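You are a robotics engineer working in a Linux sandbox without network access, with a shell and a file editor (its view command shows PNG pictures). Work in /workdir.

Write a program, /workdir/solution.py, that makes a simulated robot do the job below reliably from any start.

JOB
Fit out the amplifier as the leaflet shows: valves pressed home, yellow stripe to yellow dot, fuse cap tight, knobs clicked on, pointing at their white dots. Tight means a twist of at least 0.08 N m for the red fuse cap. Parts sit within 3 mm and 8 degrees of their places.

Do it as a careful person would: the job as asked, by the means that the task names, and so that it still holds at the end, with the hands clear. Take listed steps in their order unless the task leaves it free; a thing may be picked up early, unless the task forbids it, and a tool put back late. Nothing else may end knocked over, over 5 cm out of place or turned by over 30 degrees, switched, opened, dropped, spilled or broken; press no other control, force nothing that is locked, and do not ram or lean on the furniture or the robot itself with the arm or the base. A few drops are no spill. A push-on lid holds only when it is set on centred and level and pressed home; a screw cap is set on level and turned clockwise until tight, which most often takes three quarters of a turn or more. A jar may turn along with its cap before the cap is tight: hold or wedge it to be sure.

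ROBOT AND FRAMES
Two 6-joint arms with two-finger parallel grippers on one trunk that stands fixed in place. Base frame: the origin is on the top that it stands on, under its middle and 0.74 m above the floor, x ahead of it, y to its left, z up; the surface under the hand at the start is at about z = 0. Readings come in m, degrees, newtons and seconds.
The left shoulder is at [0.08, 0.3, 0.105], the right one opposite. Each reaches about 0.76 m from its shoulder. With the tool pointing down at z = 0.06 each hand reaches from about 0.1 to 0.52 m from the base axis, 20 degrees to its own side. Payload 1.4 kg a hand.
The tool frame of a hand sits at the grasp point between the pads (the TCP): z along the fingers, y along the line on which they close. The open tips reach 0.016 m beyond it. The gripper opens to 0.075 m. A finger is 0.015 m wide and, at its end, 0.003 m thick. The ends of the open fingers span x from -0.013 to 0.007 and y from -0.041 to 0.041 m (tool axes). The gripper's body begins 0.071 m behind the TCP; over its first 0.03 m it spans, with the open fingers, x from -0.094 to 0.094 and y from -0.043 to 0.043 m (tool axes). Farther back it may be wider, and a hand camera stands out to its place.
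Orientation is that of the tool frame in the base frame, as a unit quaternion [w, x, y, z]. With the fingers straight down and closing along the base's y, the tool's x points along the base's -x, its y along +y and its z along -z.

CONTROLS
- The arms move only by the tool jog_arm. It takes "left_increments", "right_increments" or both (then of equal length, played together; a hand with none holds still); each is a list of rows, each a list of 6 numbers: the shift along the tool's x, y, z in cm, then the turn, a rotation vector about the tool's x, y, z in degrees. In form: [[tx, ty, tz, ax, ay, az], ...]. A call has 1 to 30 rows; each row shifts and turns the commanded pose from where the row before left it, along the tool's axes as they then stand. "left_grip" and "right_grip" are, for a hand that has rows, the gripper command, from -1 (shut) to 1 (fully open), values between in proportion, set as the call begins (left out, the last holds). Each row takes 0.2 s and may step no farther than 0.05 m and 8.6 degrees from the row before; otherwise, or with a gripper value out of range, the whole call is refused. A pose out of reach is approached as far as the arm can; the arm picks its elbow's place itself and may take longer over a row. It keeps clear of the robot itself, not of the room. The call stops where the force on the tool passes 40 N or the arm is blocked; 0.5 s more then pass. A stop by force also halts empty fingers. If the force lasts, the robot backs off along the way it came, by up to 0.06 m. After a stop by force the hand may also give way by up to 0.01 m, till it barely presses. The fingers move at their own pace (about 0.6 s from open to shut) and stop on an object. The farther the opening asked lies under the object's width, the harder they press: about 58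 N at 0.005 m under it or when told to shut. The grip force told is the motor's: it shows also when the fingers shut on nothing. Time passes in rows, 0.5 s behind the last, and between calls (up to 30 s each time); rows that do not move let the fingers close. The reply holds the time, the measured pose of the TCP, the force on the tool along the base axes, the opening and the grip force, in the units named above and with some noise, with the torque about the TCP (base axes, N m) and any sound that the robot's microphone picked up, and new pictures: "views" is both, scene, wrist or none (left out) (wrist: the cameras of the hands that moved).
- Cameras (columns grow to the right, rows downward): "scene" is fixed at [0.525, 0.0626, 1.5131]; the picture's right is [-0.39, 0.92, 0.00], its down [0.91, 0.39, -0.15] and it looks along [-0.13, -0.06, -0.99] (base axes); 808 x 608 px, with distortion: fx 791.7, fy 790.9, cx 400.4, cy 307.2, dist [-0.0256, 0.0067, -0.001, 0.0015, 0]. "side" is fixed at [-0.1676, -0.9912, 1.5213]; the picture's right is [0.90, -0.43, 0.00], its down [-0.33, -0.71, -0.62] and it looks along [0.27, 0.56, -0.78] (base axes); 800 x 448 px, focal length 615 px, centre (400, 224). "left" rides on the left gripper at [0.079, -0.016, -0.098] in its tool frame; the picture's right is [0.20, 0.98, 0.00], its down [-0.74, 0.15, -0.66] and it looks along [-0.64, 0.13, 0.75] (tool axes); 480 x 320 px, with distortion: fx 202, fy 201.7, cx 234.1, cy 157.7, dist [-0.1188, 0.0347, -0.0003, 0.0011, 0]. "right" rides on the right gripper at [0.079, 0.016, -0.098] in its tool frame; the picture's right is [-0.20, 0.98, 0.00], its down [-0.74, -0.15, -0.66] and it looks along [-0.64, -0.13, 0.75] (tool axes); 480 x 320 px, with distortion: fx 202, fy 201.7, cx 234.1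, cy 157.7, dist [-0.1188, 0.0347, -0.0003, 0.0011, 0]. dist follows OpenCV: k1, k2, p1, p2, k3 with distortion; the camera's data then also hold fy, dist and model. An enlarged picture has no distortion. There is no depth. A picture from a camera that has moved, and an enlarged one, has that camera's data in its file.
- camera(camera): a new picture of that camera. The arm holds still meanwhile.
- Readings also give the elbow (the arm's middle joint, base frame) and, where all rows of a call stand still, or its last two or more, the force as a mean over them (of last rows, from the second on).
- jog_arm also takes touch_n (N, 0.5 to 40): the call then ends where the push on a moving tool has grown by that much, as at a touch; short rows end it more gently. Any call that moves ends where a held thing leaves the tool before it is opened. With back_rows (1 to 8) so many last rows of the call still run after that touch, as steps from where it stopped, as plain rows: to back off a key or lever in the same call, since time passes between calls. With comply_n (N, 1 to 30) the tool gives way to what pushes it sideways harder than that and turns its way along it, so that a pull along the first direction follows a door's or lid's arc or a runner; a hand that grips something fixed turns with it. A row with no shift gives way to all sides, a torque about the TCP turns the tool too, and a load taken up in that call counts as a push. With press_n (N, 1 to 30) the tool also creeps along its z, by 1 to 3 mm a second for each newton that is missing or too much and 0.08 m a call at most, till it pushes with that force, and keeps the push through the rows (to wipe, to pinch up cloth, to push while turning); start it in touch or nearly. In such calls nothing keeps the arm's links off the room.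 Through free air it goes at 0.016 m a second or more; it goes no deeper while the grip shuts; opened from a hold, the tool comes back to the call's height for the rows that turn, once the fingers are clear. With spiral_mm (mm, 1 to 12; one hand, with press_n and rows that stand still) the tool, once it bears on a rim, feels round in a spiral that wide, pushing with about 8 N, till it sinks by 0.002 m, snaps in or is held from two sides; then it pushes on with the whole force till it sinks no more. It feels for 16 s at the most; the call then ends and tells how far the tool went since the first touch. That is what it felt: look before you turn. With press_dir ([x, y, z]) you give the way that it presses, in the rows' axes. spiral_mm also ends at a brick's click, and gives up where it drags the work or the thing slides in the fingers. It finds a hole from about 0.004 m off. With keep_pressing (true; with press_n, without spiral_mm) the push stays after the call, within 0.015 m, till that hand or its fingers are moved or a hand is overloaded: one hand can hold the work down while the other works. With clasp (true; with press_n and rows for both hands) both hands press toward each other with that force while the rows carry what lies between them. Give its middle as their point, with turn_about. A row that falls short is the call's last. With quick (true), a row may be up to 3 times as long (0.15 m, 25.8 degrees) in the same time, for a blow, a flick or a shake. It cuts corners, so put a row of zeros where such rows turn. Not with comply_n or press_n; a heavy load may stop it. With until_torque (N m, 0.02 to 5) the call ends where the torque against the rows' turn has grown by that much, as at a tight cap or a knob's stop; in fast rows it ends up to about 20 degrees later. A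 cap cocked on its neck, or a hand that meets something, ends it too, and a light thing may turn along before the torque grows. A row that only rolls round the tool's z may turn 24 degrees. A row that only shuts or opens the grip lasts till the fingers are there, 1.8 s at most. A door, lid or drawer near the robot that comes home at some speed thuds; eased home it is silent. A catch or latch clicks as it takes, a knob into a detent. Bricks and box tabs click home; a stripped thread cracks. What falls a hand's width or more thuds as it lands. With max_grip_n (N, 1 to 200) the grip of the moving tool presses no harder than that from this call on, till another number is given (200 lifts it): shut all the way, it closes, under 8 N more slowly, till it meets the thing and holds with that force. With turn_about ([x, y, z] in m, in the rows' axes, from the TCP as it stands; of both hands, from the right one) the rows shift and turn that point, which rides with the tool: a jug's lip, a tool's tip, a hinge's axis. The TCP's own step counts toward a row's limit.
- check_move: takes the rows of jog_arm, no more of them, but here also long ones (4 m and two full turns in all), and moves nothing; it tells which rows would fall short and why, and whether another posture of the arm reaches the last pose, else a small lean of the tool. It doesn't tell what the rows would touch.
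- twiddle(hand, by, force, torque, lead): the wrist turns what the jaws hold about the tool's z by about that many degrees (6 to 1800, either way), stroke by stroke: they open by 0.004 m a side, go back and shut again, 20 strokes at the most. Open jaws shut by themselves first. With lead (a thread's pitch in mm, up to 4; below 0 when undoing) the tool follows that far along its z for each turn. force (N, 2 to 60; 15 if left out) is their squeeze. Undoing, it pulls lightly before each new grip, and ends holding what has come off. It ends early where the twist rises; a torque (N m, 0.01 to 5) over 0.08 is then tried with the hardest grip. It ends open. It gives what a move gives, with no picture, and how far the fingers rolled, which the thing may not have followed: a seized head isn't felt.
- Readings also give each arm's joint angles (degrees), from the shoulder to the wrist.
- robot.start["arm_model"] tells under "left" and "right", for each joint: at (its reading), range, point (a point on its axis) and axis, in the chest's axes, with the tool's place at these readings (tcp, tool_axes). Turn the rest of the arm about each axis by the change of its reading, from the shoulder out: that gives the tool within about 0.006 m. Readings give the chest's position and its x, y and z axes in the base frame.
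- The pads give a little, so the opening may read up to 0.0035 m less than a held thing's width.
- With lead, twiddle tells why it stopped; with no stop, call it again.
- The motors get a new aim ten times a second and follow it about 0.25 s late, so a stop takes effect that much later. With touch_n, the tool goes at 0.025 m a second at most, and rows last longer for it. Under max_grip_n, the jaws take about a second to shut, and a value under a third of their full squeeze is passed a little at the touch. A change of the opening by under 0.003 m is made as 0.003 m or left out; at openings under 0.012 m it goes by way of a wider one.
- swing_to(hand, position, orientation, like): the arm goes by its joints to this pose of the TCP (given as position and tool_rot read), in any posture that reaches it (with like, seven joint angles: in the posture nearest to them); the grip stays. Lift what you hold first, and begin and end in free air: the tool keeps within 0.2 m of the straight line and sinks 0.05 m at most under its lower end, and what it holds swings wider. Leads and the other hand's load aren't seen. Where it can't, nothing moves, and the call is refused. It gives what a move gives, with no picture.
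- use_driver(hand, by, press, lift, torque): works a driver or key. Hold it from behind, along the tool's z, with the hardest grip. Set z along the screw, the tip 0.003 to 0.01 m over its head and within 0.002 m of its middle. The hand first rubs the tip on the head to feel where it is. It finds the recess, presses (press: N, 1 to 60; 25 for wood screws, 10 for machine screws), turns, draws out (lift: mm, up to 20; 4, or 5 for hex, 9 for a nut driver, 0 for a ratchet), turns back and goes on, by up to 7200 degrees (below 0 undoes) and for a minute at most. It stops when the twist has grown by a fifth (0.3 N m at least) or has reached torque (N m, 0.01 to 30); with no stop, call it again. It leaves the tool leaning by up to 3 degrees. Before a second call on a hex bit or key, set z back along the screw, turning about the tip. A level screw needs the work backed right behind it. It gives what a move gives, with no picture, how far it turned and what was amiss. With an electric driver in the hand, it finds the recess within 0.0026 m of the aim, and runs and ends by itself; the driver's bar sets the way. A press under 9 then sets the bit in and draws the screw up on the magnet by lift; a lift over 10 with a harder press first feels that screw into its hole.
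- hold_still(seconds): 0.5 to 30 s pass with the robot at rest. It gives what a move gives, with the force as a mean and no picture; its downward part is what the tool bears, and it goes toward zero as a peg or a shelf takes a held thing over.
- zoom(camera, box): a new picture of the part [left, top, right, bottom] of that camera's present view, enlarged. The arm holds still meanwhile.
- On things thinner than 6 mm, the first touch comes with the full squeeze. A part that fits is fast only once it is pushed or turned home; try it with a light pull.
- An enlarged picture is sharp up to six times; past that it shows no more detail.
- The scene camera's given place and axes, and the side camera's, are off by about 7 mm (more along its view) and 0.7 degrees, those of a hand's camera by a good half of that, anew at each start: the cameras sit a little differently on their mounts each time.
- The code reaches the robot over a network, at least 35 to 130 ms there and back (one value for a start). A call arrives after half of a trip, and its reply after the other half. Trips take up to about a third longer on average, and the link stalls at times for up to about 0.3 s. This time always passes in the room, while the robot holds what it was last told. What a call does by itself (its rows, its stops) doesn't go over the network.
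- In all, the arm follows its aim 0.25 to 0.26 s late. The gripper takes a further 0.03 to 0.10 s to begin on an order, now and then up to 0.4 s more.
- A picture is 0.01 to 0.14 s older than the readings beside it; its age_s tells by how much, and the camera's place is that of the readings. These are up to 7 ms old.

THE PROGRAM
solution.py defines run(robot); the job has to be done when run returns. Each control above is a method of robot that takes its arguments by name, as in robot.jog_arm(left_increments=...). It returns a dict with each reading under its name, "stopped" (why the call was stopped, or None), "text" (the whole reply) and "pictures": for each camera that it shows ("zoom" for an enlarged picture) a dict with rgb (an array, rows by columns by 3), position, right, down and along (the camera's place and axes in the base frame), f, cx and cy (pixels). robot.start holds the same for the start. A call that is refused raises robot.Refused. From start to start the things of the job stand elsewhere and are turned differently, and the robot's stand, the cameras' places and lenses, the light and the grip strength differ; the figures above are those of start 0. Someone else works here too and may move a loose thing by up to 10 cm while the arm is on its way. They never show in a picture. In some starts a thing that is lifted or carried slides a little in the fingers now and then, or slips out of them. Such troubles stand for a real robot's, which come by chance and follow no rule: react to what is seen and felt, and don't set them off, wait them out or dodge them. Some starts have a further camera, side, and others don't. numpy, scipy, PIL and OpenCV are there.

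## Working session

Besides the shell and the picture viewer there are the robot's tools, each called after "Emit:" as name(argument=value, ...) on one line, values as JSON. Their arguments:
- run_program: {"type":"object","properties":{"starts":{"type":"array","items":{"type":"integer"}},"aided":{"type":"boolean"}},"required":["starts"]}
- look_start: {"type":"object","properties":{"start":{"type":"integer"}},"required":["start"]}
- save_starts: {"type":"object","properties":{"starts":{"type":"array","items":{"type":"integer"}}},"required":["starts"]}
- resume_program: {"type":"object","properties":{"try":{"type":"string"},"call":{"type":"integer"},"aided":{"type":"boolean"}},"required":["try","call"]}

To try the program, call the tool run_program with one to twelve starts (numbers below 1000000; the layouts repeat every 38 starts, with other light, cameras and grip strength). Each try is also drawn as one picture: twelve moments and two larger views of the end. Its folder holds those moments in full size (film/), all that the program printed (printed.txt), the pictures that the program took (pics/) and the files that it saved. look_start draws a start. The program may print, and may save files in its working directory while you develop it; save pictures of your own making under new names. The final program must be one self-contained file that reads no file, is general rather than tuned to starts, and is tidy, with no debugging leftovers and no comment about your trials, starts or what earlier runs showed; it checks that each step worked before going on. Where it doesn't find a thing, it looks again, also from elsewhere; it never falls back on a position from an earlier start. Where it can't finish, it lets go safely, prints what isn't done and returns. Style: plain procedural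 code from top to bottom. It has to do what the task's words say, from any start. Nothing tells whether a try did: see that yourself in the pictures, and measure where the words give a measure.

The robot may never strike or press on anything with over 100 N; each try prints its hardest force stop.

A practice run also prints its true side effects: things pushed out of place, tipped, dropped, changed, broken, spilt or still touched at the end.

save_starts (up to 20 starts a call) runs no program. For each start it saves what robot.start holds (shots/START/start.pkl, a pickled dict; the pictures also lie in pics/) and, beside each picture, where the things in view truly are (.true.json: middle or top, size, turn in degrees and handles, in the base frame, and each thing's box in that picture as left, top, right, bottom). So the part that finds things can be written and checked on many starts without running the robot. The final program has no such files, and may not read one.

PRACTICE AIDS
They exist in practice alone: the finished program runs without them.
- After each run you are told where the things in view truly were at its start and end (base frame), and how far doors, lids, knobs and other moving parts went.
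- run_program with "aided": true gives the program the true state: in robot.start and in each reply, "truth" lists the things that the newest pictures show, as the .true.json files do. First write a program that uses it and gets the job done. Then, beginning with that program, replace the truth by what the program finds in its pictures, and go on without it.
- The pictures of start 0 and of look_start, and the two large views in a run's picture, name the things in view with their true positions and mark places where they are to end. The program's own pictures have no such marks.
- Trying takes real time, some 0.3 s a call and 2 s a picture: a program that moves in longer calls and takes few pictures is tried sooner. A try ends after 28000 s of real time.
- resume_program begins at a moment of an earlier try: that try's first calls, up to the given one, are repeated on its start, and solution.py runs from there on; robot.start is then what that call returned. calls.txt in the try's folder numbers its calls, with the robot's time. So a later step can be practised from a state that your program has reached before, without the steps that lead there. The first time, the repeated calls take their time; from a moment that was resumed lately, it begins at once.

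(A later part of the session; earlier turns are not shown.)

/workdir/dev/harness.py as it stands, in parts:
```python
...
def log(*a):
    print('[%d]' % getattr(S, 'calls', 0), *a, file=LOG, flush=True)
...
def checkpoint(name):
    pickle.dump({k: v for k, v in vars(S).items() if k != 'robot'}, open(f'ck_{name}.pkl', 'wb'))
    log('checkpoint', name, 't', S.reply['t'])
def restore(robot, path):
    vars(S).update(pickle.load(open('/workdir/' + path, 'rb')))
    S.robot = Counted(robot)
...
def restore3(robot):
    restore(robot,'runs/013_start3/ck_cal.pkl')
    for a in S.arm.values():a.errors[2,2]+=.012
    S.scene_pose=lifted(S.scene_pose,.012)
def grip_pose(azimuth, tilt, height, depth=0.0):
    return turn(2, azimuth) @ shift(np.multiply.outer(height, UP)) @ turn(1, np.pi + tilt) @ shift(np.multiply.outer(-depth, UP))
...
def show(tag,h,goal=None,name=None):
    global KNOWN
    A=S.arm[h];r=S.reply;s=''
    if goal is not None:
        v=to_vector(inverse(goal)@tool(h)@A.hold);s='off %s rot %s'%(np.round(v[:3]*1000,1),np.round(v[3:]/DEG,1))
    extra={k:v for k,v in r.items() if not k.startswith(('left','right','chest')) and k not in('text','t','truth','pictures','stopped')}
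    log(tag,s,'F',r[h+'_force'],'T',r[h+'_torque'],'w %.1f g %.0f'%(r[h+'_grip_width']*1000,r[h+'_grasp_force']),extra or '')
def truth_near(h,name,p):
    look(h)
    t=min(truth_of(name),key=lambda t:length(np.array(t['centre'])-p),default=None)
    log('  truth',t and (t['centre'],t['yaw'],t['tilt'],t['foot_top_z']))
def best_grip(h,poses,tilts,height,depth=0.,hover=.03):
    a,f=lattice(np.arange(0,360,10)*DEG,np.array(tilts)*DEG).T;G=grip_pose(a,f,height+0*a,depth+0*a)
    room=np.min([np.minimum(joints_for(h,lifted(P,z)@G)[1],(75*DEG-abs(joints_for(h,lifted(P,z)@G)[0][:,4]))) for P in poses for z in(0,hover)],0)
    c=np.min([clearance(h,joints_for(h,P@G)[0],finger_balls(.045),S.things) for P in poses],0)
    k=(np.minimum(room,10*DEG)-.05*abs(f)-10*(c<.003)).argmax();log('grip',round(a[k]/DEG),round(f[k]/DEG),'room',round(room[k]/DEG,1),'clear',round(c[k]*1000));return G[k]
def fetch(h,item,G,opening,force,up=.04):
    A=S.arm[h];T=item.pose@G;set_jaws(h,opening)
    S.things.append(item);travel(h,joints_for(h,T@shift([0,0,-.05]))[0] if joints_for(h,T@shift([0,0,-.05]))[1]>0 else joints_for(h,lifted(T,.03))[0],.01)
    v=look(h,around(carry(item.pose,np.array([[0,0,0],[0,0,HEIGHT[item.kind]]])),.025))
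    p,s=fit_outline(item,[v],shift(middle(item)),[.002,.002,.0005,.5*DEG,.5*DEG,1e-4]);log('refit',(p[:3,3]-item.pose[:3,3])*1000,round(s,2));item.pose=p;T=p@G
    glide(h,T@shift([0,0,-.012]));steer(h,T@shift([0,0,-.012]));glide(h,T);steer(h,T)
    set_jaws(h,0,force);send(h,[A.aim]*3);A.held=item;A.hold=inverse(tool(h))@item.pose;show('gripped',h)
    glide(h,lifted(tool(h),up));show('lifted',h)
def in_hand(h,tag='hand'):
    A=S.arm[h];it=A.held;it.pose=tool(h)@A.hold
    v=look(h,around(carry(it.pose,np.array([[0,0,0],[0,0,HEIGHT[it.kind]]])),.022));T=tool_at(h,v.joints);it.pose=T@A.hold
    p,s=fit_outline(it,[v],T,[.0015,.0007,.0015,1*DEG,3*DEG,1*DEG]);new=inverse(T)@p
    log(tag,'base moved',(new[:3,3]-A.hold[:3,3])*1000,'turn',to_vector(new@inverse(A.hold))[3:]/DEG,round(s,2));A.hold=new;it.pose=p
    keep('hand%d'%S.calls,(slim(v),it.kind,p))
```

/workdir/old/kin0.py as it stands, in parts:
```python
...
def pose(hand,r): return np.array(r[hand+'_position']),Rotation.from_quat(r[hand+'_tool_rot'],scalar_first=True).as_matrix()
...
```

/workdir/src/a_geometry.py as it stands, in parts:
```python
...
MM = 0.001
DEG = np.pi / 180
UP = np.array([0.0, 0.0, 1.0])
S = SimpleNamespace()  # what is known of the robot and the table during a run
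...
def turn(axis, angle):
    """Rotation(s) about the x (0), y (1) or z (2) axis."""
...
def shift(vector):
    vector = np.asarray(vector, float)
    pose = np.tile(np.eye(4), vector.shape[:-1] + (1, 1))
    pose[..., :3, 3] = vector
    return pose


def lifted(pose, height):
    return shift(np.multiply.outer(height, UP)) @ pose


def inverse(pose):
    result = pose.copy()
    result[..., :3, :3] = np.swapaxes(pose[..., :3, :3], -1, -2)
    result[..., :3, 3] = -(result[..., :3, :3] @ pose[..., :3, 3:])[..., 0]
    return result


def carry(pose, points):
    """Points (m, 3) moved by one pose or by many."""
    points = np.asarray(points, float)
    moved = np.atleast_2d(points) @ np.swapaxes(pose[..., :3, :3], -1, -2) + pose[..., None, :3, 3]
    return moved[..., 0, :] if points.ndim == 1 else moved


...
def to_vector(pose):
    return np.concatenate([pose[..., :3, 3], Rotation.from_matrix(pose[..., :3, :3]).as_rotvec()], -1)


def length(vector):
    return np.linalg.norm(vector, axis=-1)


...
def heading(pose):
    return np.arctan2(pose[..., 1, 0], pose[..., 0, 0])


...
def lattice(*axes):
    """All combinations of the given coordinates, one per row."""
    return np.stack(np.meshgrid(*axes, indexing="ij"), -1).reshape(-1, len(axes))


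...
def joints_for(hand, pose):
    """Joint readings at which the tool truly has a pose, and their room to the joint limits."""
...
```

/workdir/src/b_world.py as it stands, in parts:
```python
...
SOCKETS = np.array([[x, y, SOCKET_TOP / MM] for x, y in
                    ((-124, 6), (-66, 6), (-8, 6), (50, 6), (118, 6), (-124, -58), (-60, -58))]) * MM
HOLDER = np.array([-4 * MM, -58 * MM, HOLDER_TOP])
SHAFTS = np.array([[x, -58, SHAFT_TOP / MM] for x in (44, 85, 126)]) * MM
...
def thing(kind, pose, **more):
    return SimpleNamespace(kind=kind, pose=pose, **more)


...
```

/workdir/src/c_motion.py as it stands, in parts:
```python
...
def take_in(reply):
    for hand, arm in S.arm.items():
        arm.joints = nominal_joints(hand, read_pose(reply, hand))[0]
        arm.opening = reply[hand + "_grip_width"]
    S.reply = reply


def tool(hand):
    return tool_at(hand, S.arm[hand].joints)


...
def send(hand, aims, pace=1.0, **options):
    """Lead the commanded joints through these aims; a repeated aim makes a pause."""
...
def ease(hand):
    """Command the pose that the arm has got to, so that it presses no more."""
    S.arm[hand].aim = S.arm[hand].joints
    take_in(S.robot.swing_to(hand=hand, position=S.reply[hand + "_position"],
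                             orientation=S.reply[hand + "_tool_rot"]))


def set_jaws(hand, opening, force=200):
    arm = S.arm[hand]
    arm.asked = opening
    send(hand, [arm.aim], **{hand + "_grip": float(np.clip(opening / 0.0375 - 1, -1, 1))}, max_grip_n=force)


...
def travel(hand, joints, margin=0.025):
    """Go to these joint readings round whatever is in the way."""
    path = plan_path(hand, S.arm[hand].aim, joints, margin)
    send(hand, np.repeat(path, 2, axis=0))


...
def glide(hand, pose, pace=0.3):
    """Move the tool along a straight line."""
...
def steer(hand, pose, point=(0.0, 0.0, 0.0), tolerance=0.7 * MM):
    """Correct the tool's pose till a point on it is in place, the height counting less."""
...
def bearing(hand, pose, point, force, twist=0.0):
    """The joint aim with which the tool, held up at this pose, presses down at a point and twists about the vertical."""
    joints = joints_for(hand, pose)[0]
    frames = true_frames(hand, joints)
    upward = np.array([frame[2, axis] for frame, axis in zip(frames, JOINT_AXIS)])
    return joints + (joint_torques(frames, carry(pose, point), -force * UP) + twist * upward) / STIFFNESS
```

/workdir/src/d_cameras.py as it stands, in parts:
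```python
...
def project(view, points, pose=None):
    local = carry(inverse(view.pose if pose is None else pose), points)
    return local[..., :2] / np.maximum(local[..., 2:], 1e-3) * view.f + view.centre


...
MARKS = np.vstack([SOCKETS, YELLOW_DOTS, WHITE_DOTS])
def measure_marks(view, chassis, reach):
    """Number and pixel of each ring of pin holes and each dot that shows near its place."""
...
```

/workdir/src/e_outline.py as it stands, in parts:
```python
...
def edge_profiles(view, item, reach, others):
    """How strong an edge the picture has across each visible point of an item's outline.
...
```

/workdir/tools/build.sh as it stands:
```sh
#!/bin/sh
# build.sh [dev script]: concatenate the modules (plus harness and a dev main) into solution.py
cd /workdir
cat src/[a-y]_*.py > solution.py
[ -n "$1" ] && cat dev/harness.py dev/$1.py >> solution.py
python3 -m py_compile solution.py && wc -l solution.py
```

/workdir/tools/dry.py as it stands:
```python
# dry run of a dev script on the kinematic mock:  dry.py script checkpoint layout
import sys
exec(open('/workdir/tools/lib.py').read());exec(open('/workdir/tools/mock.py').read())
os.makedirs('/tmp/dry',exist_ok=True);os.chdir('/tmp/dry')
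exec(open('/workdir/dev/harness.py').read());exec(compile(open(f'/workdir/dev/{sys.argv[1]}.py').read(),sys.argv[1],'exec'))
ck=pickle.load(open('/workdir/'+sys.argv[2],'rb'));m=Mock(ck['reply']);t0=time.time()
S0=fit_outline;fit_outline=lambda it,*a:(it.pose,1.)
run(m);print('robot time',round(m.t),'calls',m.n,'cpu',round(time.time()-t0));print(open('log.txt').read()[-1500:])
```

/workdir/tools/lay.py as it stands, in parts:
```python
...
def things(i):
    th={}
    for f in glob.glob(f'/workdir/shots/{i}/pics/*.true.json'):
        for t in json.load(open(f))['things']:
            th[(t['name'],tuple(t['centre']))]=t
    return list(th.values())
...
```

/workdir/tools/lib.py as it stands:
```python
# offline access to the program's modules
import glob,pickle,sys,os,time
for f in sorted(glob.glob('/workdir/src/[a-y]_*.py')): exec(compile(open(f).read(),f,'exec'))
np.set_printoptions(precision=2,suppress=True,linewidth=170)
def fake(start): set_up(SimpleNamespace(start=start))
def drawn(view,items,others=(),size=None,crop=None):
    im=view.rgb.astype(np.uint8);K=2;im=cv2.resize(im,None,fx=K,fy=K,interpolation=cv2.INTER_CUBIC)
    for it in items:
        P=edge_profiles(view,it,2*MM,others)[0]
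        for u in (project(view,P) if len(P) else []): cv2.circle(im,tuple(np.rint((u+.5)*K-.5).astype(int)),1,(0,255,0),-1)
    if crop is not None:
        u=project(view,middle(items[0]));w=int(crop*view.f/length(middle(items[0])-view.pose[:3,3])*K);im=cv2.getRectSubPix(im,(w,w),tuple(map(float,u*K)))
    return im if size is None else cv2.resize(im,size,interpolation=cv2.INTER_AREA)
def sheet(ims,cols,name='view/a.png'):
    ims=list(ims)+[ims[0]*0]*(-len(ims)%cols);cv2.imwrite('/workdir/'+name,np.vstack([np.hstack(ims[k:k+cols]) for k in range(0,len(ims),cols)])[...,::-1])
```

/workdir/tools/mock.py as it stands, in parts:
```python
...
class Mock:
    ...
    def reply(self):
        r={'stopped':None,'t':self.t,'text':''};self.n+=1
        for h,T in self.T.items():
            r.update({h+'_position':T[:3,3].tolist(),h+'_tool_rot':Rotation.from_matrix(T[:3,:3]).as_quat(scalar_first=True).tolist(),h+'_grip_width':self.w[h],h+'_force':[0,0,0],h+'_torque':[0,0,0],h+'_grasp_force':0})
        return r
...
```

```bash
cd /workdir; cat runs/017_start3/log.txt
```

```text
[128] hard off [-2.   0.5 24.4] rot [ 0.2  0.2 -0. ] F [-0.6, 0.3, -0.5] T [-0.04, 0.02, -0.05] w 27.4 g 51 
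[129] hand base moved [0.23 0.29 0.04] turn [-0.24  0.11  0.08] 0.84
[129] --- try 0 0 0 4
[134] hover off [-0.3 -0.5 16.7] rot [-0.   0.2  0.1] F [-0.5, 0.7, -1.7] T [0.02, -0.01, 0.03] w 27.4 g 51 
[135] spiral 17.8s off [2.  0.5 5.3] rot [-1.3  0.9 -0.4] F [-2.3, 2.2, 3.7] T [0.09, 0.11, -0.04] w 27.4 g 50 {'the left tool went since the first touch': [0.0025, -0.0011, -0.005]}
[135] None | ['the left tool went since the first touch: [0.0025, -0.0011, -0.005]']
[136]   truth ([0.341, 0.035, 0.111], 6.0, 2, [0.058, 0.163])
[137] eased off [1.3 0.3 6.4] rot [-1.3  0.9 -0.5] F [0.0, -0.8, 0.9] T [-0.03, -0.01, -0.01] w 27.4 g 51 
[138] out off [ 1.2  0.4 19.2] rot [-1.4  1.1 -0.3] F [0.3, 0.6, -1.3] T [0.01, -0.01, -0.01] w 27.4 g 51 
[139] hand base moved [-1.02  0.32  0.47] turn [-0.22 -0.96  0.07] 0.84
[139] --- try 3 0 10 4
[140] hover off [ 3.1 -0.4 16.3] rot [-0.4  0.1  9.6] F [0.4, 0.0, -0.7] T [-0.01, 0.02, 0.0] w 27.4 g 51 
[141] spiral 17.6s off [ 4.   0.9 12.2] rot [ 0.7 -0.8 10.3] F [-0.6, 1.5, 4.7] T [0.06, 0.07, 0.01] w 27.4 g 51 {'the left tool went since the first touch': [0.0003, 0.0007, 0.0]}
[141] None | ['the left tool went since the first touch: [0.0003, 0.0007, 0.0]']
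[142]   truth ([0.34, 0.033, 0.118], 17.0, 1, [0.065, 0.17])
[143] eased off [ 3.3  1.5 13. ] rot [ 0.9 -0.7 10.5] F [1.1, -1.3, 2.3] T [-0.01, 0.03, -0.03] w 27.4 g 50 
[144] out off [ 2.6  1.5 21.8] rot [ 0.8 -0.6 10.5] F [-0.4, 0.5, -1.2] T [0.02, -0.03, 0.03] w 27.4 g 51 
[145] hand base moved [ 0.18  0.02 -0.22] turn [-0.06  0.08  0.02] 0.84
[145] --- try 0 -3 20 4
[150] hover off [-0.4 -2.7 16.8] rot [ 0.1  0.2 20. ] F [-1.2, 1.0, -0.5] T [-0.01, -0.01, 0.01] w 27.4 g 51 
[151] spiral 17.6s off [-2.5  1.7  8.2] rot [-0.2 -3.1 19.5] F [-2.8, 0.0, 3.9] T [-0.05, 0.11, 0.0] w 27.4 g 50 {'the left tool went since the first touch': [0.002, 0.0056, -0.0041]}
[151] None | ['the left tool went since the first touch: [0.002, 0.0056, -0.0041]']
[152]   truth ([0.339, 0.04, 0.114], 26.0, 4, [0.061, 0.167])
[153] eased off [-1.2  0.4  8.9] rot [-0.4 -3.2 19.2] F [-0.4, 1.0, -1.1] T [-0.05, -0.02, -0.02] w 27.4 g 50 
[154] out off [-3.3  0.3 18.7] rot [-0.6 -2.8 19.4] F [-0.6, 1.5, -0.9] T [0.0, -0.03, 0.04] w 27.4 g 51 
[155] hand base moved [-1.05  0.05  0.72] turn [-0.02 -0.77  0.01] 0.84
[155] --- try 0 0 -10 4
[159] hover off [ 0.   0.2 18.1] rot [ -0.   -0.2 -10.1] F [-0.2, 0.5, -0.2] T [0.0, -0.03, 0.0] w 27.4 g 51 
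[160] spiral 17.7s off [0.2 1.  5.3] rot [ 1.4 -0.4 -9.8] F [-0.3, 0.3, 3.4] T [0.05, 0.02, 0.05] w 27.4 g 51 {'the left tool went since the first touch': [-0.0014, 0.0006, -0.005]}
[160] None | ['the left tool went since the first touch: [-0.0014, 0.0006, -0.005]']
[161]   truth ([0.338, 0.036, 0.111], -2.0, 1, [0.059, 0.163])
[162] eased off [0.3 1.  5.8] rot [ 1.5 -0.4 -9.8] F [-0.9, -0.2, -1.6] T [-0.06, 0.03, 0.01] w 27.4 g 51 
[163] out off [ 0.8  1.7 16.2] rot [ 1.   0.1 -9.8] F [-0.3, 0.0, -0.5] T [-0.01, 0.01, 0.0] w 27.4 g 51 
[164] hand base moved [-0.79 -0.13  0.04] turn [ 0.09 -0.95 -0.03] 0.85
[164] --- try 0 0 0 28
[168] hover off [ 0.   0.5 16.3] rot [-0.1  0.1  0.1] F [0.3, 0.4, -0.9] T [0.0, 0.02, 0.0] w 27.4 g 50 
[169] spiral 4.0s off [ 0.7 -0.3  4. ] rot [ 1.4 -1.3 -0.4] F [0.7, -0.1, -0.3] T [0.03, 0.02, 0.03] w 27.4 g 50 {'the left tool went since the first touch': [-0.0013, 0.0015, -0.0068], 'stopped in row 2 (left hand)': 'it sank and bears again, or is held from two sides; the commanded pose is now the measured one'}
[169] stopped in row 2 (left hand): it sank and bears again, or is held from two sides; the commanded pose is now the measured one | ['the left tool went since the first touch: [-0.0013, 0.0015, -0.0068]', 'stopped in row 2 (left hand): it sank and bears again, or is held from two sides; the commanded pose is now the measured one']
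[170]   truth ([0.338, 0.037, 0.109], 8.0, 2, [0.057, 0.161])
[171] eased off [ 0.6 -0.   4.1] rot [ 1.4 -1.3 -0.3] F [0.3, 0.8, -0.8] T [0.03, 0.0, 0.0] w 27.4 g 50 
[172] hand base moved [-1.18  0.19  0.58] turn [-0.15 -1.02  0.04] 0.86
[175]   truth ([0.338, 0.037, 0.109], 8.0, 2, [0.057, 0.161])
```

```bash
cd /workdir; python3 - <<'E'
exec(open('tools/lay.py').read().split("if __name__")[0])
seen=set()
for t in things(3):
    if t['name'] not in seen or 'valve' in t['name']: print({k:v for k,v in t.items() if k not in('box',)});seen.add(t['name'])
E
cat > dev/ins3.py <<'E'
def run(robot):
    restore(robot,'runs/016_start3/ck_over.pkl');S.calls=169;h='left';A=S.arm[h];C=S.chassis.pose
    take_in(robot.start);A.aim=A.joints;A.asked=0
    A.hold=inverse(tool(h))@pickle.load(open('/workdir/runs/017_start3/hand172.pkl','rb'))[2]
    goal=C@shift(SOCKETS[3])@turn(2,-np.pi/2);show('start',h,goal)
    tip=carry(A.hold,[0,0,-.013]);P=tool(h)@A.hold;t=carry(P,[0,0,-.013]);g=goal.copy();g[:3,3]=t+.013*UP
    T=g@inverse(A.hold)
    for F in (3,3,10,15,20,25,30,35,40,45):
        aim=bearing(h,T,tip,F)
        try: send(h,[aim]*3,.15)
        except Setback as e: log(e)
        show('F=%g'%F,h,goal)
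        if F>=20 or F==3: truth_near(h,'tall',goal[:3,3])
    send(h,[joints_for(h,lifted(T,-.004))[0]]*2,.2);show('eased',h,goal);in_hand(h);show('eased',h,goal);truth_near(h,'tall',goal[:3,3])
    set_jaws(h,.042);glide(h,tool(h)@shift([0,0,-.03]));truth_near(h,'tall',goal[:3,3])
E
python3 tools/dry.py ins3 runs/016_start3/ck_over.pkl | tail -3; tools/build.sh ins3
```

```text
{'name': 'amplifier chassis', 'centre': [0.29, 0.023, 0.052], 'size': [0.328, 0.224, 0.104], 'yaw': 6.0, 'tilt': 0, 'foot_top_z': [0.0, 0.104]}
{'name': 'screening can', 'centre': [0.351, -0.24, 0.04], 'size': [0.039, 0.037, 0.079], 'yaw': -87.0, 'tilt': 0, 'foot_top_z': [0.0, 0.079]}
{'name': 'cartridge fuse', 'centre': [0.421, -0.327, 0.02], 'size': [0.006, 0.006, 0.032], 'yaw': -99.0, 'tilt': 0, 'foot_top_z': [0.004, 0.036]}
{'name': 'tall valve', 'centre': [0.212, 0.362, 0.015], 'size': [0.032, 0.032, 0.104], 'yaw': -125.0, 'tilt': 92, 'foot_top_z': [-0.004, 0.035]}
{'name': 'tall valve', 'centre': [0.347, 0.204, 0.057], 'size': [0.032, 0.032, 0.104], 'yaw': -92.0, 'tilt': 0, 'foot_top_z': [0.005, 0.109]}
{'name': 'tall valve', 'centre': [0.349, 0.367, 0.015], 'size': [0.032, 0.032, 0.104], 'yaw': -73.0, 'tilt': 92, 'foot_top_z': [-0.004, 0.035]}
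{'name': 'tall valve', 'centre': [0.493, 0.374, 0.015], 'size': [0.032, 0.032, 0.104], 'yaw': -76.0, 'tilt': 92, 'foot_top_z': [-0.004, 0.035]}
{'name': 'fat valve', 'centre': [0.588, 0.23, 0.023], 'size': [0.044, 0.044, 0.115], 'yaw': -3.0, 'tilt': 98, 'foot_top_z': [-0.016, 0.062]}
{'name': 'short valve', 'centre': [0.278, 0.207, 0.041], 'size': [0.032, 0.032, 0.071], 'yaw': -92.0, 'tilt': 0, 'foot_top_z': [0.005, 0.076]}
{'name': 'short valve', 'centre': [0.393, -0.159, 0.016], 'size': [0.032, 0.032, 0.071], 'yaw': -180.0, 'tilt': 96, 'foot_top_z': [-0.006, 0.037]}
{'name': 'red fuse cap', 'centre': [0.357, -0.323, 0.013], 'size': [0.025, 0.025, 0.026], 'yaw': -102.0, 'tilt': 0, 'foot_top_z': [0.0, 0.026]}
{'name': 'cream knob', 'centre': [0.294, -0.247, 0.009], 'size': [0.024, 0.024, 0.018], 'yaw': -74.0, 'tilt': 0, 'foot_top_z': [0.0, 0.018]}
{'name': 'small valve block', 'centre': [0.426, -0.295, 0.009], 'size': [0.112, 0.056, 0.018], 'yaw': -99.0, 'tilt': 0, 'foot_top_z': [0.0, 0.018]}
[190]   truth ([0.34, 0.038, 0.129], 5.0, 2, [0.077, 0.182])
[193]   truth ([0.34, 0.038, 0.129], 5.0, 2, [0.077, 0.182])

1062 solution.py
```

Emit:
resume_program(try="runs/017_start3", call=169, aided=true)

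```text
start 3: the program ran to its end; ended at 304 s after 26 calls; force stops 1, the hardest at 40 N; side effects: none; picture: runs/018_start3/film.png
truly, at the start (base frame, m): amplifier chassis middle [0.29, 0.023, 0.052], turned 6.0 degrees; screening can middle [0.351, -0.24, 0.04], turned -87.0 degrees; screening can middle [0.175, -0.302, 0.04], turned 28.0 degrees; cartridge fuse middle [0.421, -0.327, 0.02], turned -99.0 degrees; tall valve middle [0.212, 0.362, 0.015], turned -125.0 degrees; tall valve middle [0.347, 0.204, 0.057], turned -92.0 degrees; tall valve middle [0.349, 0.367, 0.015], turned -73.0 degrees; tall valve middle [0.493, 0.374, 0.015], turned -76.0 degrees; fat valve middle [0.588, 0.23, 0.023], turned -3.0 degrees; short valve middle [0.278, 0.207, 0.041], turned -92.0 degrees; short valve middle [0.393, -0.159, 0.016], turned -180.0 degrees; red fuse cap middle [0.357, -0.323, 0.013], turned -102.0 degrees; cream knob middle [0.294, -0.247, 0.009], turned -74.0 degrees; cream knob middle [0.168, -0.187, 0.009], turned 169.0 degrees; cream knob middle [0.229, -0.236, 0.009], turned -81.0 degrees; small valve block middle [0.426, -0.295, 0.009], turned -99.0 degrees
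truly, at the end (base frame, m): amplifier chassis middle [0.29, 0.023, 0.052], turned 6.0 degrees; screening can middle [0.351, -0.24, 0.04], turned -87.0 degrees; screening can middle [0.175, -0.302, 0.04], turned 28.0 degrees; cartridge fuse middle [0.421, -0.327, 0.02], turned -99.0 degrees; tall valve middle [0.212, 0.362, 0.015], turned -125.0 degrees; tall valve middle [0.339, 0.036, 0.105], turned 8.0 degrees; tall valve middle [0.349, 0.367, 0.015], turned -73.0 degrees; tall valve middle [0.493, 0.374, 0.015], turned -76.0 degrees; fat valve middle [0.588, 0.23, 0.023], turned -3.0 degrees; short valve middle [0.278, 0.207, 0.041], turned -92.0 degrees; short valve middle [0.393, -0.159, 0.016], turned -180.0 degrees; red fuse cap middle [0.357, -0.323, 0.013], turned -102.0 degrees; cream knob middle [0.294, -0.247, 0.009], turned -74.0 degrees; cream knob middle [0.168, -0.187, 0.009], turned 169.0 degrees; cream knob middle [0.229, -0.236, 0.009], turned -81.0 degrees; large valve block middle [0.349, 0.237, 0.009], turned -92.0 degrees
```

```bash
cd /workdir; cat runs/018_start3/log.txt
```

```text
[169] start off [0.5 1.  3.6] rot [ 2.3 -1.5 -0.4] F [-0.3, -0.6, -0.1] T [-0.05, 0.03, -0.01] w 27.4 g 51 {'the left tool went since the first touch': [-0.0013, 0.0015, -0.0068], 'stopped in row 2 (left hand)': 'it sank and bears again, or is held from two sides; the commanded pose is now the measured one', 'arm_model': {'left': {'at': [0.33, 25.73, 0.0, 75.68, 79.65, 89.82, 0.37], 'range': [[-148.0, 173.0], [-88.0, 118.0], [0.0, 0.0], [2.0, 175.0], [-88.0, 88.0], [2.0, 178.0], [-118.0, 118.0]], 'point': [[0.06, 0.3, -0.0409], [0.08, 0.2999, 0.0], [0.08, 0.2999, 0.0], [0.1946, 0.2992, 0.2379], [0.4466, 0.2977, 0.2482], [0.4848, 0.2975, 0.1735], [0.4446, 0.2977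, 0.1389]], 'axis': [[0.0, 0.0, -1.0], [0.0058, 1.0, 0.0], [0.0, 0.0, 0.0], [0.0058, 1.0, 0.0], [0.0058, 1.0, 0.0], [0.9998, -0.0058, -0.0186], [0.0186, 0.003, 0.9998]], 'slides': [False, False, False, False, False, False, False], 'tcp': [0.3982, 0.2972, 0.0087], 'tool_axes': [[-0.9998, -0.0006, 0.0186], [-0.0006, 1.0, -0.003], [-0.0186, -0.003, -0.9998]]}, 'right': {'at': [0.37, 26.29, 0.0, 73.34, 81.84, 89.8, 0.39], 'range': [[-148.0, 173.0], [-88.0, 118.0], [0.0, 0.0], [2.0, 175.0], [-88.0, 88.0], [2.0, 178.0], [-118.0, 118.0]], 'point': [[0.06, -0.3, -0.0409], [0.08, -0.2998, 0.0], [0.08, -0.2998, 0.0], [0.1969, -0.2991, 0.2367], [0.4485, -0.2974, 0.2549], [0.4861, -0.2972, 0.1799], [0.4457, -0.2974, 0.1456]], 'axis': [[0.0, 0.0, 1.0], [-0.0065, 1.0, 0.0], [0.0, 0.0, 0.0], [-0.0065, 1.0, 0.0], [-0.0065, 1.0, 0.0], [-0.9996, -0.0065, 0.0257], [-0.0258, 0.0034, -0.9997]], 'slides': [False, False, False, False, False, False, False], 'tcp': [0.3983, -0.2969, 0.0158], 'tool_axes': [[-0.9997, 0.0002, 0.0258], [0.0003, 1.0, 0.0034], [-0.0258, 0.0034, -0.9997]]}}}
[170] F=3 off [0.4 1.9 3.2] rot [ 0.5  0.3 -0.1] F [-0.6, 0.3, 2.1] T [-0.01, -0.02, 0.01] w 27.4 g 50 
[171]   truth ([0.34, 0.035, 0.109], 8.0, 1, [0.057, 0.161])
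[172] F=3 off [0.4 1.8 3.2] rot [ 0.4  0.3 -0.1] F [-0.4, 0.5, 3.3] T [0.01, -0.02, -0.01] w 27.4 g 51 
[173]   truth ([0.34, 0.035, 0.109], 8.0, 1, [0.057, 0.161])
[174] F=10 off [0.3 1.2 2.2] rot [ 0.1  0.6 -0.1] F [0.0, 1.1, 9.8] T [0.01, -0.05, -0.03] w 27.4 g 50 
[175] F=15 off [-0.   0.9  1.5] rot [-0.1  0.5 -0.1] F [-0.8, 0.3, 15.5] T [0.06, 0.03, -0.01] w 27.4 g 51 
[176] F=20 off [-0.   0.7  0.4] rot [-0.2  0.4  0. ] F [-0.2, 0.7, 18.2] T [0.03, 0.04, 0.01] w 27.4 g 51 
[177]   truth ([0.34, 0.036, 0.108], 8.0, 1, [0.056, 0.161])
[179] the left arm stopped: stopped in row 2 (left hand): the force on the tool passed its limit at 40 N (the readings are from after the stop); the commanded pose is now the measured one
[179] F=25 off [ 0.2  1.3 -0.3] rot [0.1 0.2 0.1] F [-0.1, 0.4, -0.5] T [0.03, -0.07, 0.0] w 27.4 g 51 {'stops so far': '1, the hardest at 40 N'}
[180]   truth ([0.34, 0.036, 0.105], 8.0, 1, [0.053, 0.157])
[181] F=30 off [-3.  -1.7 -7.3] rot [-1.1  1.7  0. ] F [-1.4, 0.7, 24.5] T [0.0, -0.18, 0.0] w 27.4 g 51 {'stops so far': '1, the hardest at 40 N'}
[182]   truth ([0.34, 0.035, 0.105], 8.0, 1, [0.053, 0.157])
[183] F=35 off [-4.2 -2.5 -9.8] rot [-1.3  2.1 -0. ] F [-0.6, 0.8, 27.5] T [-0.05, -0.24, 0.0] w 27.4 g 50 {'stops so far': '1, the hardest at 40 N'}
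[184]   truth ([0.34, 0.035, 0.105], 8.0, 1, [0.053, 0.157])
[185] F=40 off [ -4.5  -3.  -10.5] rot [-1.6  2.3 -0. ] F [-1.6, 0.0, 32.0] T [-0.08, -0.26, 0.01] w 27.4 g 50 {'stops so far': '1, the hardest at 40 N'}
[186]   truth ([0.34, 0.035, 0.105], 8.0, 1, [0.053, 0.157])
[188] the left arm stopped: stopped in row 5 (left hand): the arm was blocked; the commanded pose is now the measured one
[188] F=45 off [-0.2  0.9 -0.2] rot [-0.1  0.8  0.2] F [1.2, -0.9, -0.5] T [-0.02, 0.0, -0.01] w 27.4 g 51 {'stops so far': '2, the hardest at 40 N'}
[189]   truth ([0.34, 0.035, 0.105], 8.0, 1, [0.053, 0.157])
[190] eased off [-0.4  1.5 -0.5] rot [-0.   0.2  0.2] F [0.9, -1.0, 3.3] T [0.01, -0.02, 0.0] w 27.4 g 50 {'stops so far': '2, the hardest at 40 N'}
[191] hand base moved [-1.3  -0.56  0.08] turn [ 0.16 -0.92 -0.05] 0.86
[191] eased off [ 0.5  2.5 -0.3] rot [ 0.8 -0.3  0.3] F [0.9, -1.0, 3.3] T [0.01, -0.02, 0.0] w 27.4 g 50 {'stops so far': '2, the hardest at 40 N'}
[192]   truth ([0.339, 0.036, 0.105], 8.0, 1, [0.053, 0.157])
[195]   truth ([0.339, 0.036, 0.105], 8.0, 1, [0.053, 0.157])
```

```bash
cd /workdir
sed -i "s/not in('text','t','truth','pictures','stopped')}/not in('text','t','truth','pictures','stopped','arm_model','stops so far')}/" dev/harness.py
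cat > /tmp/a.py <<'E'
exec(open('/workdir/tools/lib.py').read())
ck=pickle.load(open('runs/016_start3/ck_over.pkl','rb'));vars(S).update(ck)
v,k,p=pickle.load(open(f'runs/018_start3/hand191.pkl','rb'));v.rgb=v.rgb.astype(np.float32)
goal=S.chassis.pose@shift(SOCKETS[3])@turn(2,-np.pi/2)
f=measure_marks(v,S.chassis.pose,3*MM);print([(n,np.round(u-project(v,carry(S.chassis.pose,MARKS[n])),1)) for n,u in f],v.f)
ims=[]
for P in(p,goal):
    im=v.rgb.astype(np.uint8);K=5;im=cv2.resize(im,None,fx=K,fy=K,interpolation=cv2.INTER_CUBIC)
    for u in project(v,edge_profiles(v,thing(k,P),2*MM,())[0]): cv2.circle(im,tuple(np.rint((u+.5)*K-.5).astype(int)),2,(0,255,0),-1)
    ims.append(im[0:1300,950:1650])
sheet(ims,2)
print(to_vector(inverse(goal)@p)*np.repeat([1000,1/DEG],3), carry(inverse(goal),v.pose[:3,3])*1000)
E
python3 /tmp/a.py
```

```text
[(14, array([0.4, 1.5])), (15, array([0.5, 1.2]))] 355.9
[ 0.27  1.56 -0.36  0.7  -0.2   0.11] [ -19.89 -100.56  140.9 ]
```

View /workdir/view/a.png

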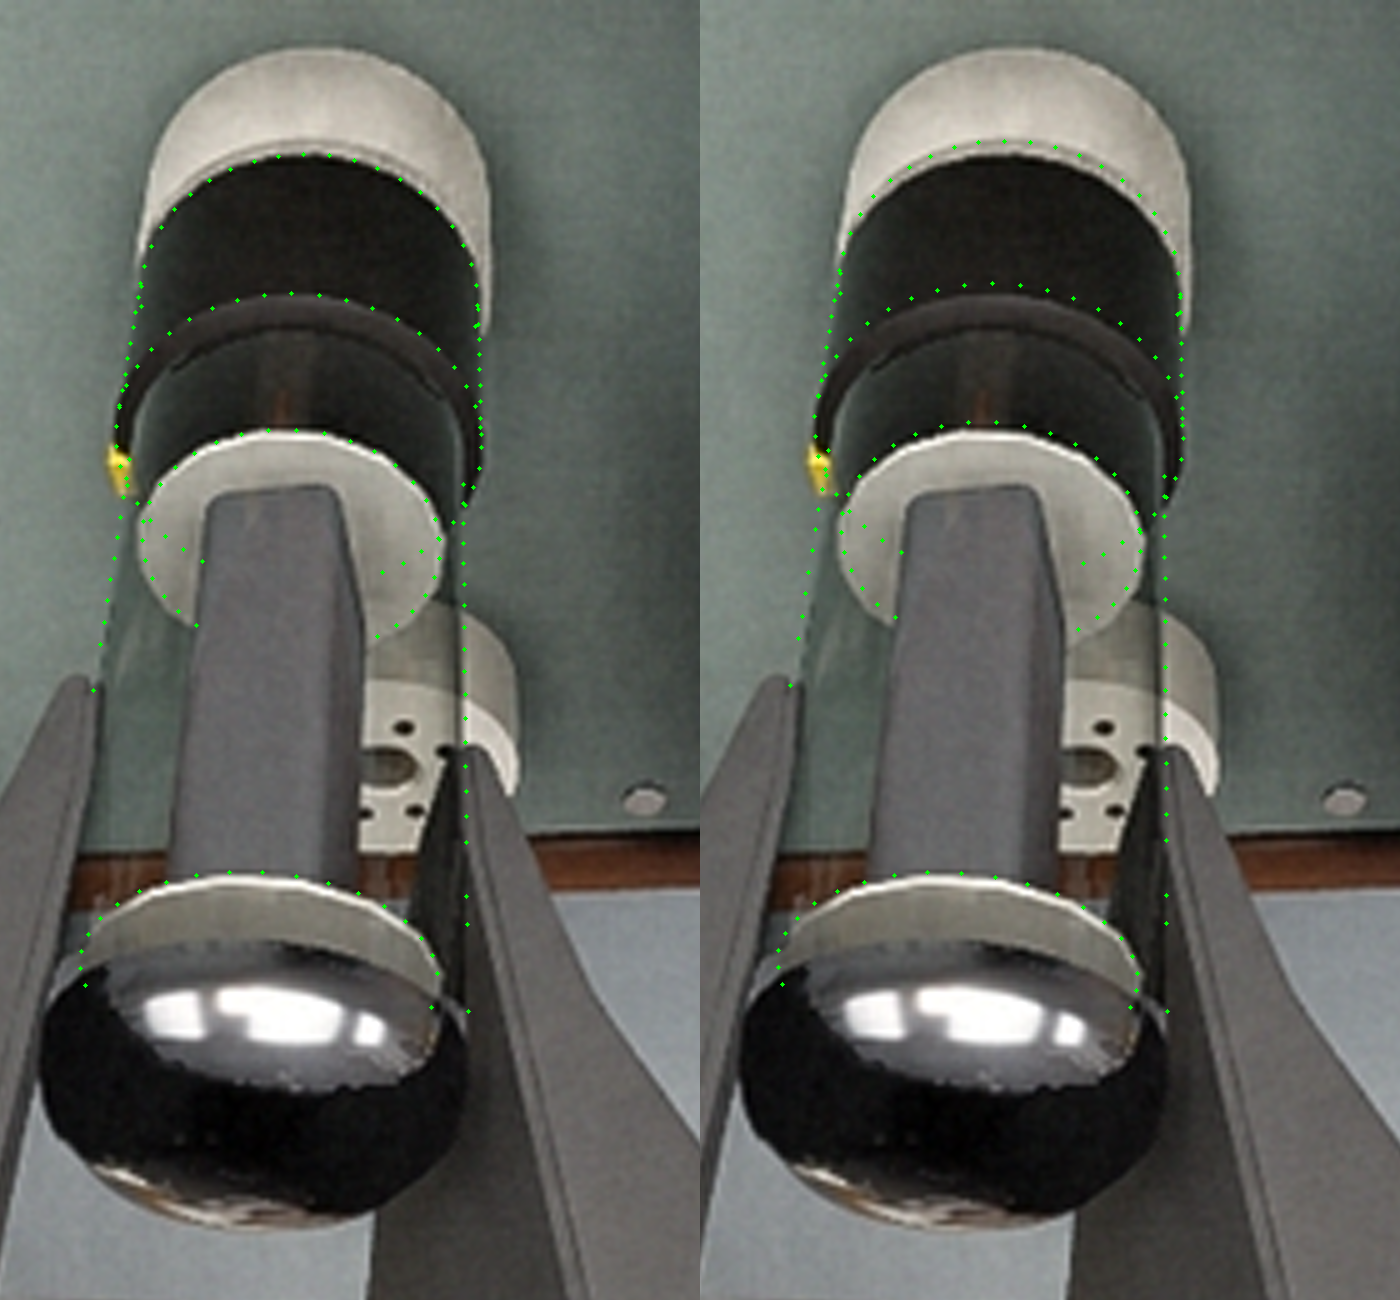

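```bash
cd /workdir; cat > dev/ins4.py <<'E'
def held_pose(hand):
    return tool(hand) @ S.arm[hand].hold
def seek(hand, goal, entry, lead, sunk=3*MM, force=4, tries=25):
    arm = S.arm[hand]
    point = carry(arm.hold, lead * UP)
    at = lambda offset, z: shift(np.r_[offset, z]) @ goal @ inverse(arm.hold)
    glide(hand, at([0, 0], entry + 4 * MM)); steer(hand, at([0, 0], entry + 4 * MM), point)
    bias = arm.aim - joints_for(hand, at([0, 0], entry + 4 * MM))[0]
    places = lattice(*[np.arange(-7, 7.1, 0.5) * MM] * 2)
    odds = (1 + (length(places) / (2.5 * MM)) ** 2) ** -2.5
    near = np.exp(-(length(places[:, None] - places) / (1.5 * MM)) ** 4)
    drift, aims = np.zeros(2), []
    for k in range(tries):
        target = places[(near @ odds).argmax()]
        down = bearing(hand, at(target - drift, entry - sunk), point, force) + bias
        over = joints_for(hand, at(target - drift, entry + 4 * MM))[0] + bias
        send(hand, aims + [over, over, down, down], 0.12)
        reached = carry(tool(hand), point) - carry(goal, lead * UP)
        log('  tap', target*1000, reached*1000, S.reply[hand+'_force'])
        if reached[2] < entry - sunk:
            return reached, bias
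        drift += 0.4 * (reached[:2] - target)
        odds *= 1 - 0.8 * np.exp(-(length(places - reached[:2]) / (1.5 * MM)) ** 4)
        aims = [joints_for(hand, at(reached[:2], entry + 5 * MM))[0] + bias]
    return reached, bias
def presses(h,goal,lead,forces,name,twist=0):
    A=S.arm[h];point=carry(A.hold,lead*UP);t=carry(tool(h),point);g=goal.copy();g[:3,3]=t-lead*UP;T=g@inverse(A.hold)
    for F in forces:
        try: send(h,[bearing(h,T,point,F)]*3,.15)
        except Setback as e: log(str(e)[:90])
        show('F=%g'%F,h,goal)
        if F in forces[1::2]:truth_near(h,name,goal[:3,3])
    send(h,[A.joints]*2,.2);ease(h);show('eased',h,goal);in_hand(h);show('eased',h,goal);truth_near(h,name,goal[:3,3])
def let_go(h,w,name,goal):
    A=S.arm[h];set_jaws(h,w);A.held.pose=tool(h)@A.hold;A.held=None;glide(h,lifted(tool(h),.03));truth_near(h,name,goal[:3,3])
def run(robot):
    restore3(robot);h='right';A=S.arm[h];C=S.chassis.pose
    fuse=thing('fuse',shift([.421,-.327,.004]));cap=thing('cap',shift([.357,-.323,0]));knob=thing('knob',shift([.294,-.247,0])@turn(2,-74*DEG));can=thing('can',shift([.351,-.24,0]));can2=thing('can',shift([.175,-.302,0]))
    S.things+=[cap,knob,can,can2,thing('small block',shift([.426,-.295,0])@turn(2,-9*DEG)),thing('knob',shift([.229,-.236,0])),thing('knob',shift([.168,-.187,0]))]
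    def job(item,goal,tilts,height,depth,w,force,entry,name):
        if any(item is t for t in S.things):S.things.remove(item)
        log('=====',name)
        if name!='knob':
            best=None
            for a in np.arange(0,360,30)*DEG:
                g=goal@turn(2,a-heading(goal));r=joints_for(h,g@grip_pose(0.,tilts[0]*DEG,height,depth))[1]
            goal=goal@turn(2,heading(item.pose)-heading(goal)+40*DEG)
        G=best_grip(h,[item.pose,goal],tilts,height,depth)
        fetch(h,item,G,w,force,.09 if name=='can' else .04);in_hand(h)
        travel(h,joints_for(h,lifted(goal,entry+.015)@inverse(A.hold))[0],.01);in_hand(h);truth_near(h,name,goal[:3,3]);checkpoint(name)
        seek(h,goal,entry,0.,tries=12);truth_near(h,name,goal[:3,3]);return goal
    g=job(fuse,C@shift(HOLDER-[0,0,.016]),[0,10,20,-10],.028,-.011,.025,20,.016,'fuse')
    presses(h,g,0.,(3,6,9),'fuse');let_go(h,.02,'fuse',g)
    g=job(knob,C@shift(SHAFTS[0]-[0,0,.012])@turn(2,np.pi/2),[0,10,20,-10,-20],.012,-.009,.044,200,.012,'knob')
    presses(h,g,0.,(3,6,10,14,18,22,26),'knob');let_go(h,.036,'knob',g)
    g=job(can,C@shift(SOCKETS[6]-[0,0,.014]),[0,10,20,-10,-20,30],.066,0.,.06,10,.014,'can')
    presses(h,g,0.,(3,6,10,14),'can');let_go(h,.055,'can',g)
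    checkpoint('done')
E
python3 tools/dry.py ins4 runs/013_start3/ck_cal.pkl | head -3; grep grip /tmp/dry/log.txt | cut -c1-80; tools/build.sh ins4
```

```text
robot time 86 calls 60 cpu 1
.294, -0.247, 0.009], -74.0, 0, [0.0, 0.018])
[174]   truth ([0.294, -0.247, 0.009], -74.0, 0, [0.0, 0.018])
[112] grip 0 0 room 11.5 clear -10
[121] gripped  F [0, 0, 0] T [0, 0, 0] w 0.0 g 0 
[141] grip 0 0 room 12.4 clear -15
[148] gripped  F [0, 0, 0] T [0, 0, 0] w 0.0 g 0 
[174] grip 0 -10 room 16.4 clear 34
[181] gripped  F [0, 0, 0] T [0, 0, 0] w 0.0 g 0 
1105 solution.py
```

```bash
cd /workdir; sed -i 's/\.028,-\.011/.028,.011/; s/\.012,-\.009/.012,.009/' dev/ins4.py; python3 tools/dry.py ins4 runs/013_start3/ck_cal.pkl | head -1; grep "grip " /tmp/dry/log.txt | cut -c1-80; tools/build.sh ins4
```

```text
robot time 88 calls 58 cpu 1
[112] grip 100 0 room 10.4 clear 7
[140] grip 30 0 room 10.9 clear -17
[172] grip 0 -10 room 16.4 clear 34
1105 solution.py
```

Emit:
resume_program(try="runs/013_start3", call=112, aided=true)

```text
start 3: the program crashed; ended at 201 s after 40 calls; force stops 1, the hardest at 44 N; side effects: none; picture: runs/019_start3/film.png
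truly, at the start (base frame, m): amplifier chassis middle [0.29, 0.023, 0.052], turned 6.0 degrees; screening can middle [0.351, -0.24, 0.04], turned -87.0 degrees; screening can middle [0.175, -0.302, 0.04], turned 28.0 degrees; cartridge fuse middle [0.421, -0.327, 0.02], turned -99.0 degrees; tall valve middle [0.212, 0.362, 0.015], turned -125.0 degrees; tall valve middle [0.347, 0.204, 0.057], turned -92.0 degrees; tall valve middle [0.349, 0.367, 0.015], turned -73.0 degrees; tall valve middle [0.493, 0.374, 0.015], turned -76.0 degrees; fat valve middle [0.588, 0.23, 0.023], turned -3.0 degrees; short valve middle [0.278, 0.207, 0.041], turned -92.0 degrees; short valve middle [0.393, -0.159, 0.016], turned -180.0 degrees; red fuse cap middle [0.357, -0.323, 0.013], turned -102.0 degrees; cream knob middle [0.294, -0.247, 0.009], turned -74.0 degrees; cream knob middle [0.168, -0.187, 0.009], turned 169.0 degrees; cream knob middle [0.229, -0.236, 0.009], turned -81.0 degrees; small valve block middle [0.426, -0.295, 0.009], turned -99.0 degrees
truly, at the end (base frame, m): amplifier chassis middle [0.29, 0.023, 0.052], turned 6.0 degrees; screening can middle [0.352, -0.241, 0.04], turned -87.0 degrees; screening can middle [0.175, -0.302, 0.04], turned 28.0 degrees; tall valve middle [0.212, 0.362, 0.015], turned -125.0 degrees; tall valve middle [0.347, 0.204, 0.057], turned -92.0 degrees; tall valve middle [0.349, 0.367, 0.015], turned -73.0 degrees; tall valve middle [0.493, 0.374, 0.015], turned -76.0 degrees; fat valve middle [0.588, 0.23, 0.023], turned -3.0 degrees; short valve middle [0.278, 0.207, 0.041], turned -92.0 degrees; short valve middle [0.393, -0.159, 0.016], turned -180.0 degrees; red fuse cap middle [0.357, -0.323, 0.013], turned -102.0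 degrees; cream knob middle [0.294, -0.247, 0.009], turned -74.0 degrees; cream knob middle [0.168, -0.187, 0.009], turned 169.0 degrees; cream knob middle [0.229, -0.236, 0.009], turned -81.0 degrees; small valve block middle [0.426, -0.295, 0.009], turned -99.0 degrees; brass thumb nut middle [0.212, 0.67, 0.008], turned -90.0 degrees
Traceback (most recent call last):
  File "solution.py", line 1101, in run
    g=job(knob,C@shift(SHAFTS[0]-[0,0,.012])@turn(2,np.pi/2),[0,10,20,-10,-20],.012,.009,.044,200,.012,'knob')
  File "solution.py", line 1096, in job
    fetch(h,item,G,w,force,.09 if name=='can' else .04);in_hand(h)
    ~~~~~^^^^^^^^^^^^^^^^^^^^^^^^^^^^^^^^^^^^^^^^^^^^^^
  File "solution.py", line 1039, in fetch
    glide(h,T@shift([0,0,-.012]));steer(h,T@shift([0,0,-.012]));glide(h,T);steer(h,T)
                                  ~~~~~^^^^^^^^^^^^^^^^^^^^^^^^
  File "solution.py", line 510, in steer
    send(hand, [arm.aim + 0.8 * (wanted - arm.joints)])
    ~~~~^^^^^^^^^^^^^^^^^^^^^^^^^^^^^^^^^^^^^^^^^^^^^^^
  File "solution.py", line 397, in send
    raise Setback(f"the {hand} arm stopped: {reason}")
<run_path>.Setback: the right arm stopped: stopped in row 1 (right hand): the force on the tool passed its limit at 44 N (the readings are from after the stop); the commanded pose is now the measured one
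```

```bash
cd /workdir; cat runs/019_start3/log.txt | cut -c1-200
```

```text
[112] ===== fuse
[112] grip 100 0 room 10.4 clear 7
[115] refit [-1.99  1.83  0.04] 0.55
[124] gripped  F [-0.3, 0.3, 0.5] T [-0.03, 0.01, -0.01] w 5.1 g 22 
[125] lifted  F [0.7, 0.7, -1.0] T [0.01, -0.04, 0.03] w 5.1 g 22 
[126] hand base moved [ 0.63 -0.86 -1.15] turn [ 0.57  2.19 -0.02] 0.77
[128] hand base moved [ 1.23  0.2  -0.37] turn [-0.17  2.23  0.01] 0.73
[129]   truth ([0.295, -0.037, 0.103], -59.0, 2, [0.087, 0.119])
[129] checkpoint fuse t 172.8
[132]   tap [0. 0.] [-0.13 -0.48 16.76] [0.4, 0.2, 6.0]
[133]   tap [0. 1.] [-0.65  0.4  16.35] [0.6, 0.1, 5.8]
[134]   tap [1.5 0.5] [-0.83  2.28  7.5 ] [0.3, -0.8, 0.5]
[135]   truth ([0.293, -0.035, 0.08], -59.0, 5, [0.064, 0.097])
[136] F=3 off [0.7 3.3 3.5] rot [ 0.3  0.6 -0.1] F [0.4, -0.4, 0.5] T [0.0, 0.02, 0.02] w 5.1 g 22 
[137] F=6 off [0.4 3.8 0.5] rot [0.4 0.9 0. ] F [0.3, 0.7, 0.9] T [-0.03, -0.02, 0.01] w 5.1 g 22 
[138]   truth ([0.293, -0.034, 0.074], -59.0, 5, [0.057, 0.09])
[139] F=9 off [-0.4  4.3 -3. ] rot [0.2 1.2 0. ] F [0.4, -0.5, 3.3] T [0.04, -0.06, -0.02] w 5.1 g 22 
[141] eased off [ 0.9  3.2 -2.4] rot [ 0.2  0.9 -0.2] F [-0.2, -0.2, 0.0] T [0.02, -0.02, 0.0] w 5.1 g 22 
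[142] hand base moved [-0.59 -0.1  -0.08] turn [ 0.05 -0.75 -0.  ] 0.49
[142] eased off [ 0.9  3.8 -2.2] rot [ 1.   1.  -0.2] F [-0.2, -0.2, 0.0] T [0.02, -0.02, 0.0] w 5.1 g 22 
[143]   truth ([0.293, -0.034, 0.071], -58.0, 4, [0.054, 0.087])
[146]   truth ([0.292, -0.034, 0.068], -58.0, 0, [0.052, 0.084])
[146] ===== knob
[146] grip 30 0 room 10.9 clear -17
[149] refit [-1.16 -2.86 -0.06] 0.75
```

```bash
cd /workdir; python3 - <<'E'
s=open('dev/ins4.py').read()
head=s.split('def run(robot):')[0]
open('dev/prims.py','w').write(head)
open('dev/ins5.py','w').write(head+'''def run(robot):
    restore3(robot);S.calls=146;h='right';A=S.arm[h];C=S.chassis.pose;take_in(robot.start);ease(h)
    cap=thing('cap',shift([.357,-.323,0]));knob=thing('knob',shift([.229,-.236,0])@turn(2,-81*DEG));can=thing('can',shift([.351,-.24,0]));can2=thing('can',shift([.175,-.302,0]))
    S.things+=[cap,knob,can,can2,thing('small block',shift([.426,-.295,0])@turn(2,-9*DEG)),thing('knob',shift([.294,-.247,0])),thing('knob',shift([.168,-.187,0]))]
    def job(item,goal,tilts,height,depth,w,force,entry,name,spin):
        S.things.remove(item)
        log('=====',name)
        goal=goal@turn(2,heading(item.pose)-heading(goal)+spin*DEG)
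        G=best_grip(h,[item.pose,goal],tilts,height,depth)
        fetch(h,item,G,w,force,.09 if name=='can' else .04);in_hand(h)
        travel(h,joints_for(h,lifted(goal,entry+(.03 if name=='cap' else .015))@inverse(A.hold))[0],.01);in_hand(h);truth_near(h,name,goal[:3,3]);checkpoint(name)
        seek(h,goal,entry,0.,tries=12);truth_near(h,name,goal[:3,3]);return goal
    g=job(can,C@shift(SOCKETS[6]-[0,0,.014]),[0,10,20,-10,-20,30],.066,0.,.06,10,.014,'can',0)
    presses(h,g,0.,(3,6,10,14),'can');let_go(h,.055,'can',g)
    g=job(knob,C@shift(SHAFTS[1]-[0,0,.012]),[0,10,20,-10,-20],.012,.009,.044,200,.012,'knob',40)
    presses(h,g,0.,(3,6,10,14,18,22,26),'knob');let_go(h,.036,'knob',g)
    g=job(cap,C@shift(HOLDER-[0,0,.012]),[0,10,20,-10,-20],.019,.009,.044,200,.012,'cap',60)
    presses(h,g,0.,(3,6),'cap');checkpoint('capon')
''')
E
python3 tools/dry.py ins5 runs/019_start3/ck_fuse.pkl | head -1; grep "grip " /tmp/dry/log.txt | cut -c1-80; tools/build.sh ins5; sed -n 145,147p runs/019_start3/calls.txt
```

```text
robot time 74 calls 54 cpu 1
[147] grip 0 -10 room 12.6 clear 34
[175] grip 20 -10 room 11.5 clear 2
[207] grip 50 0 room 10.2 clear 10
1100 solution.py
145 190.6 s jog_arm
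146 190.7 s zoom
147 191.7 s jog_arm
```

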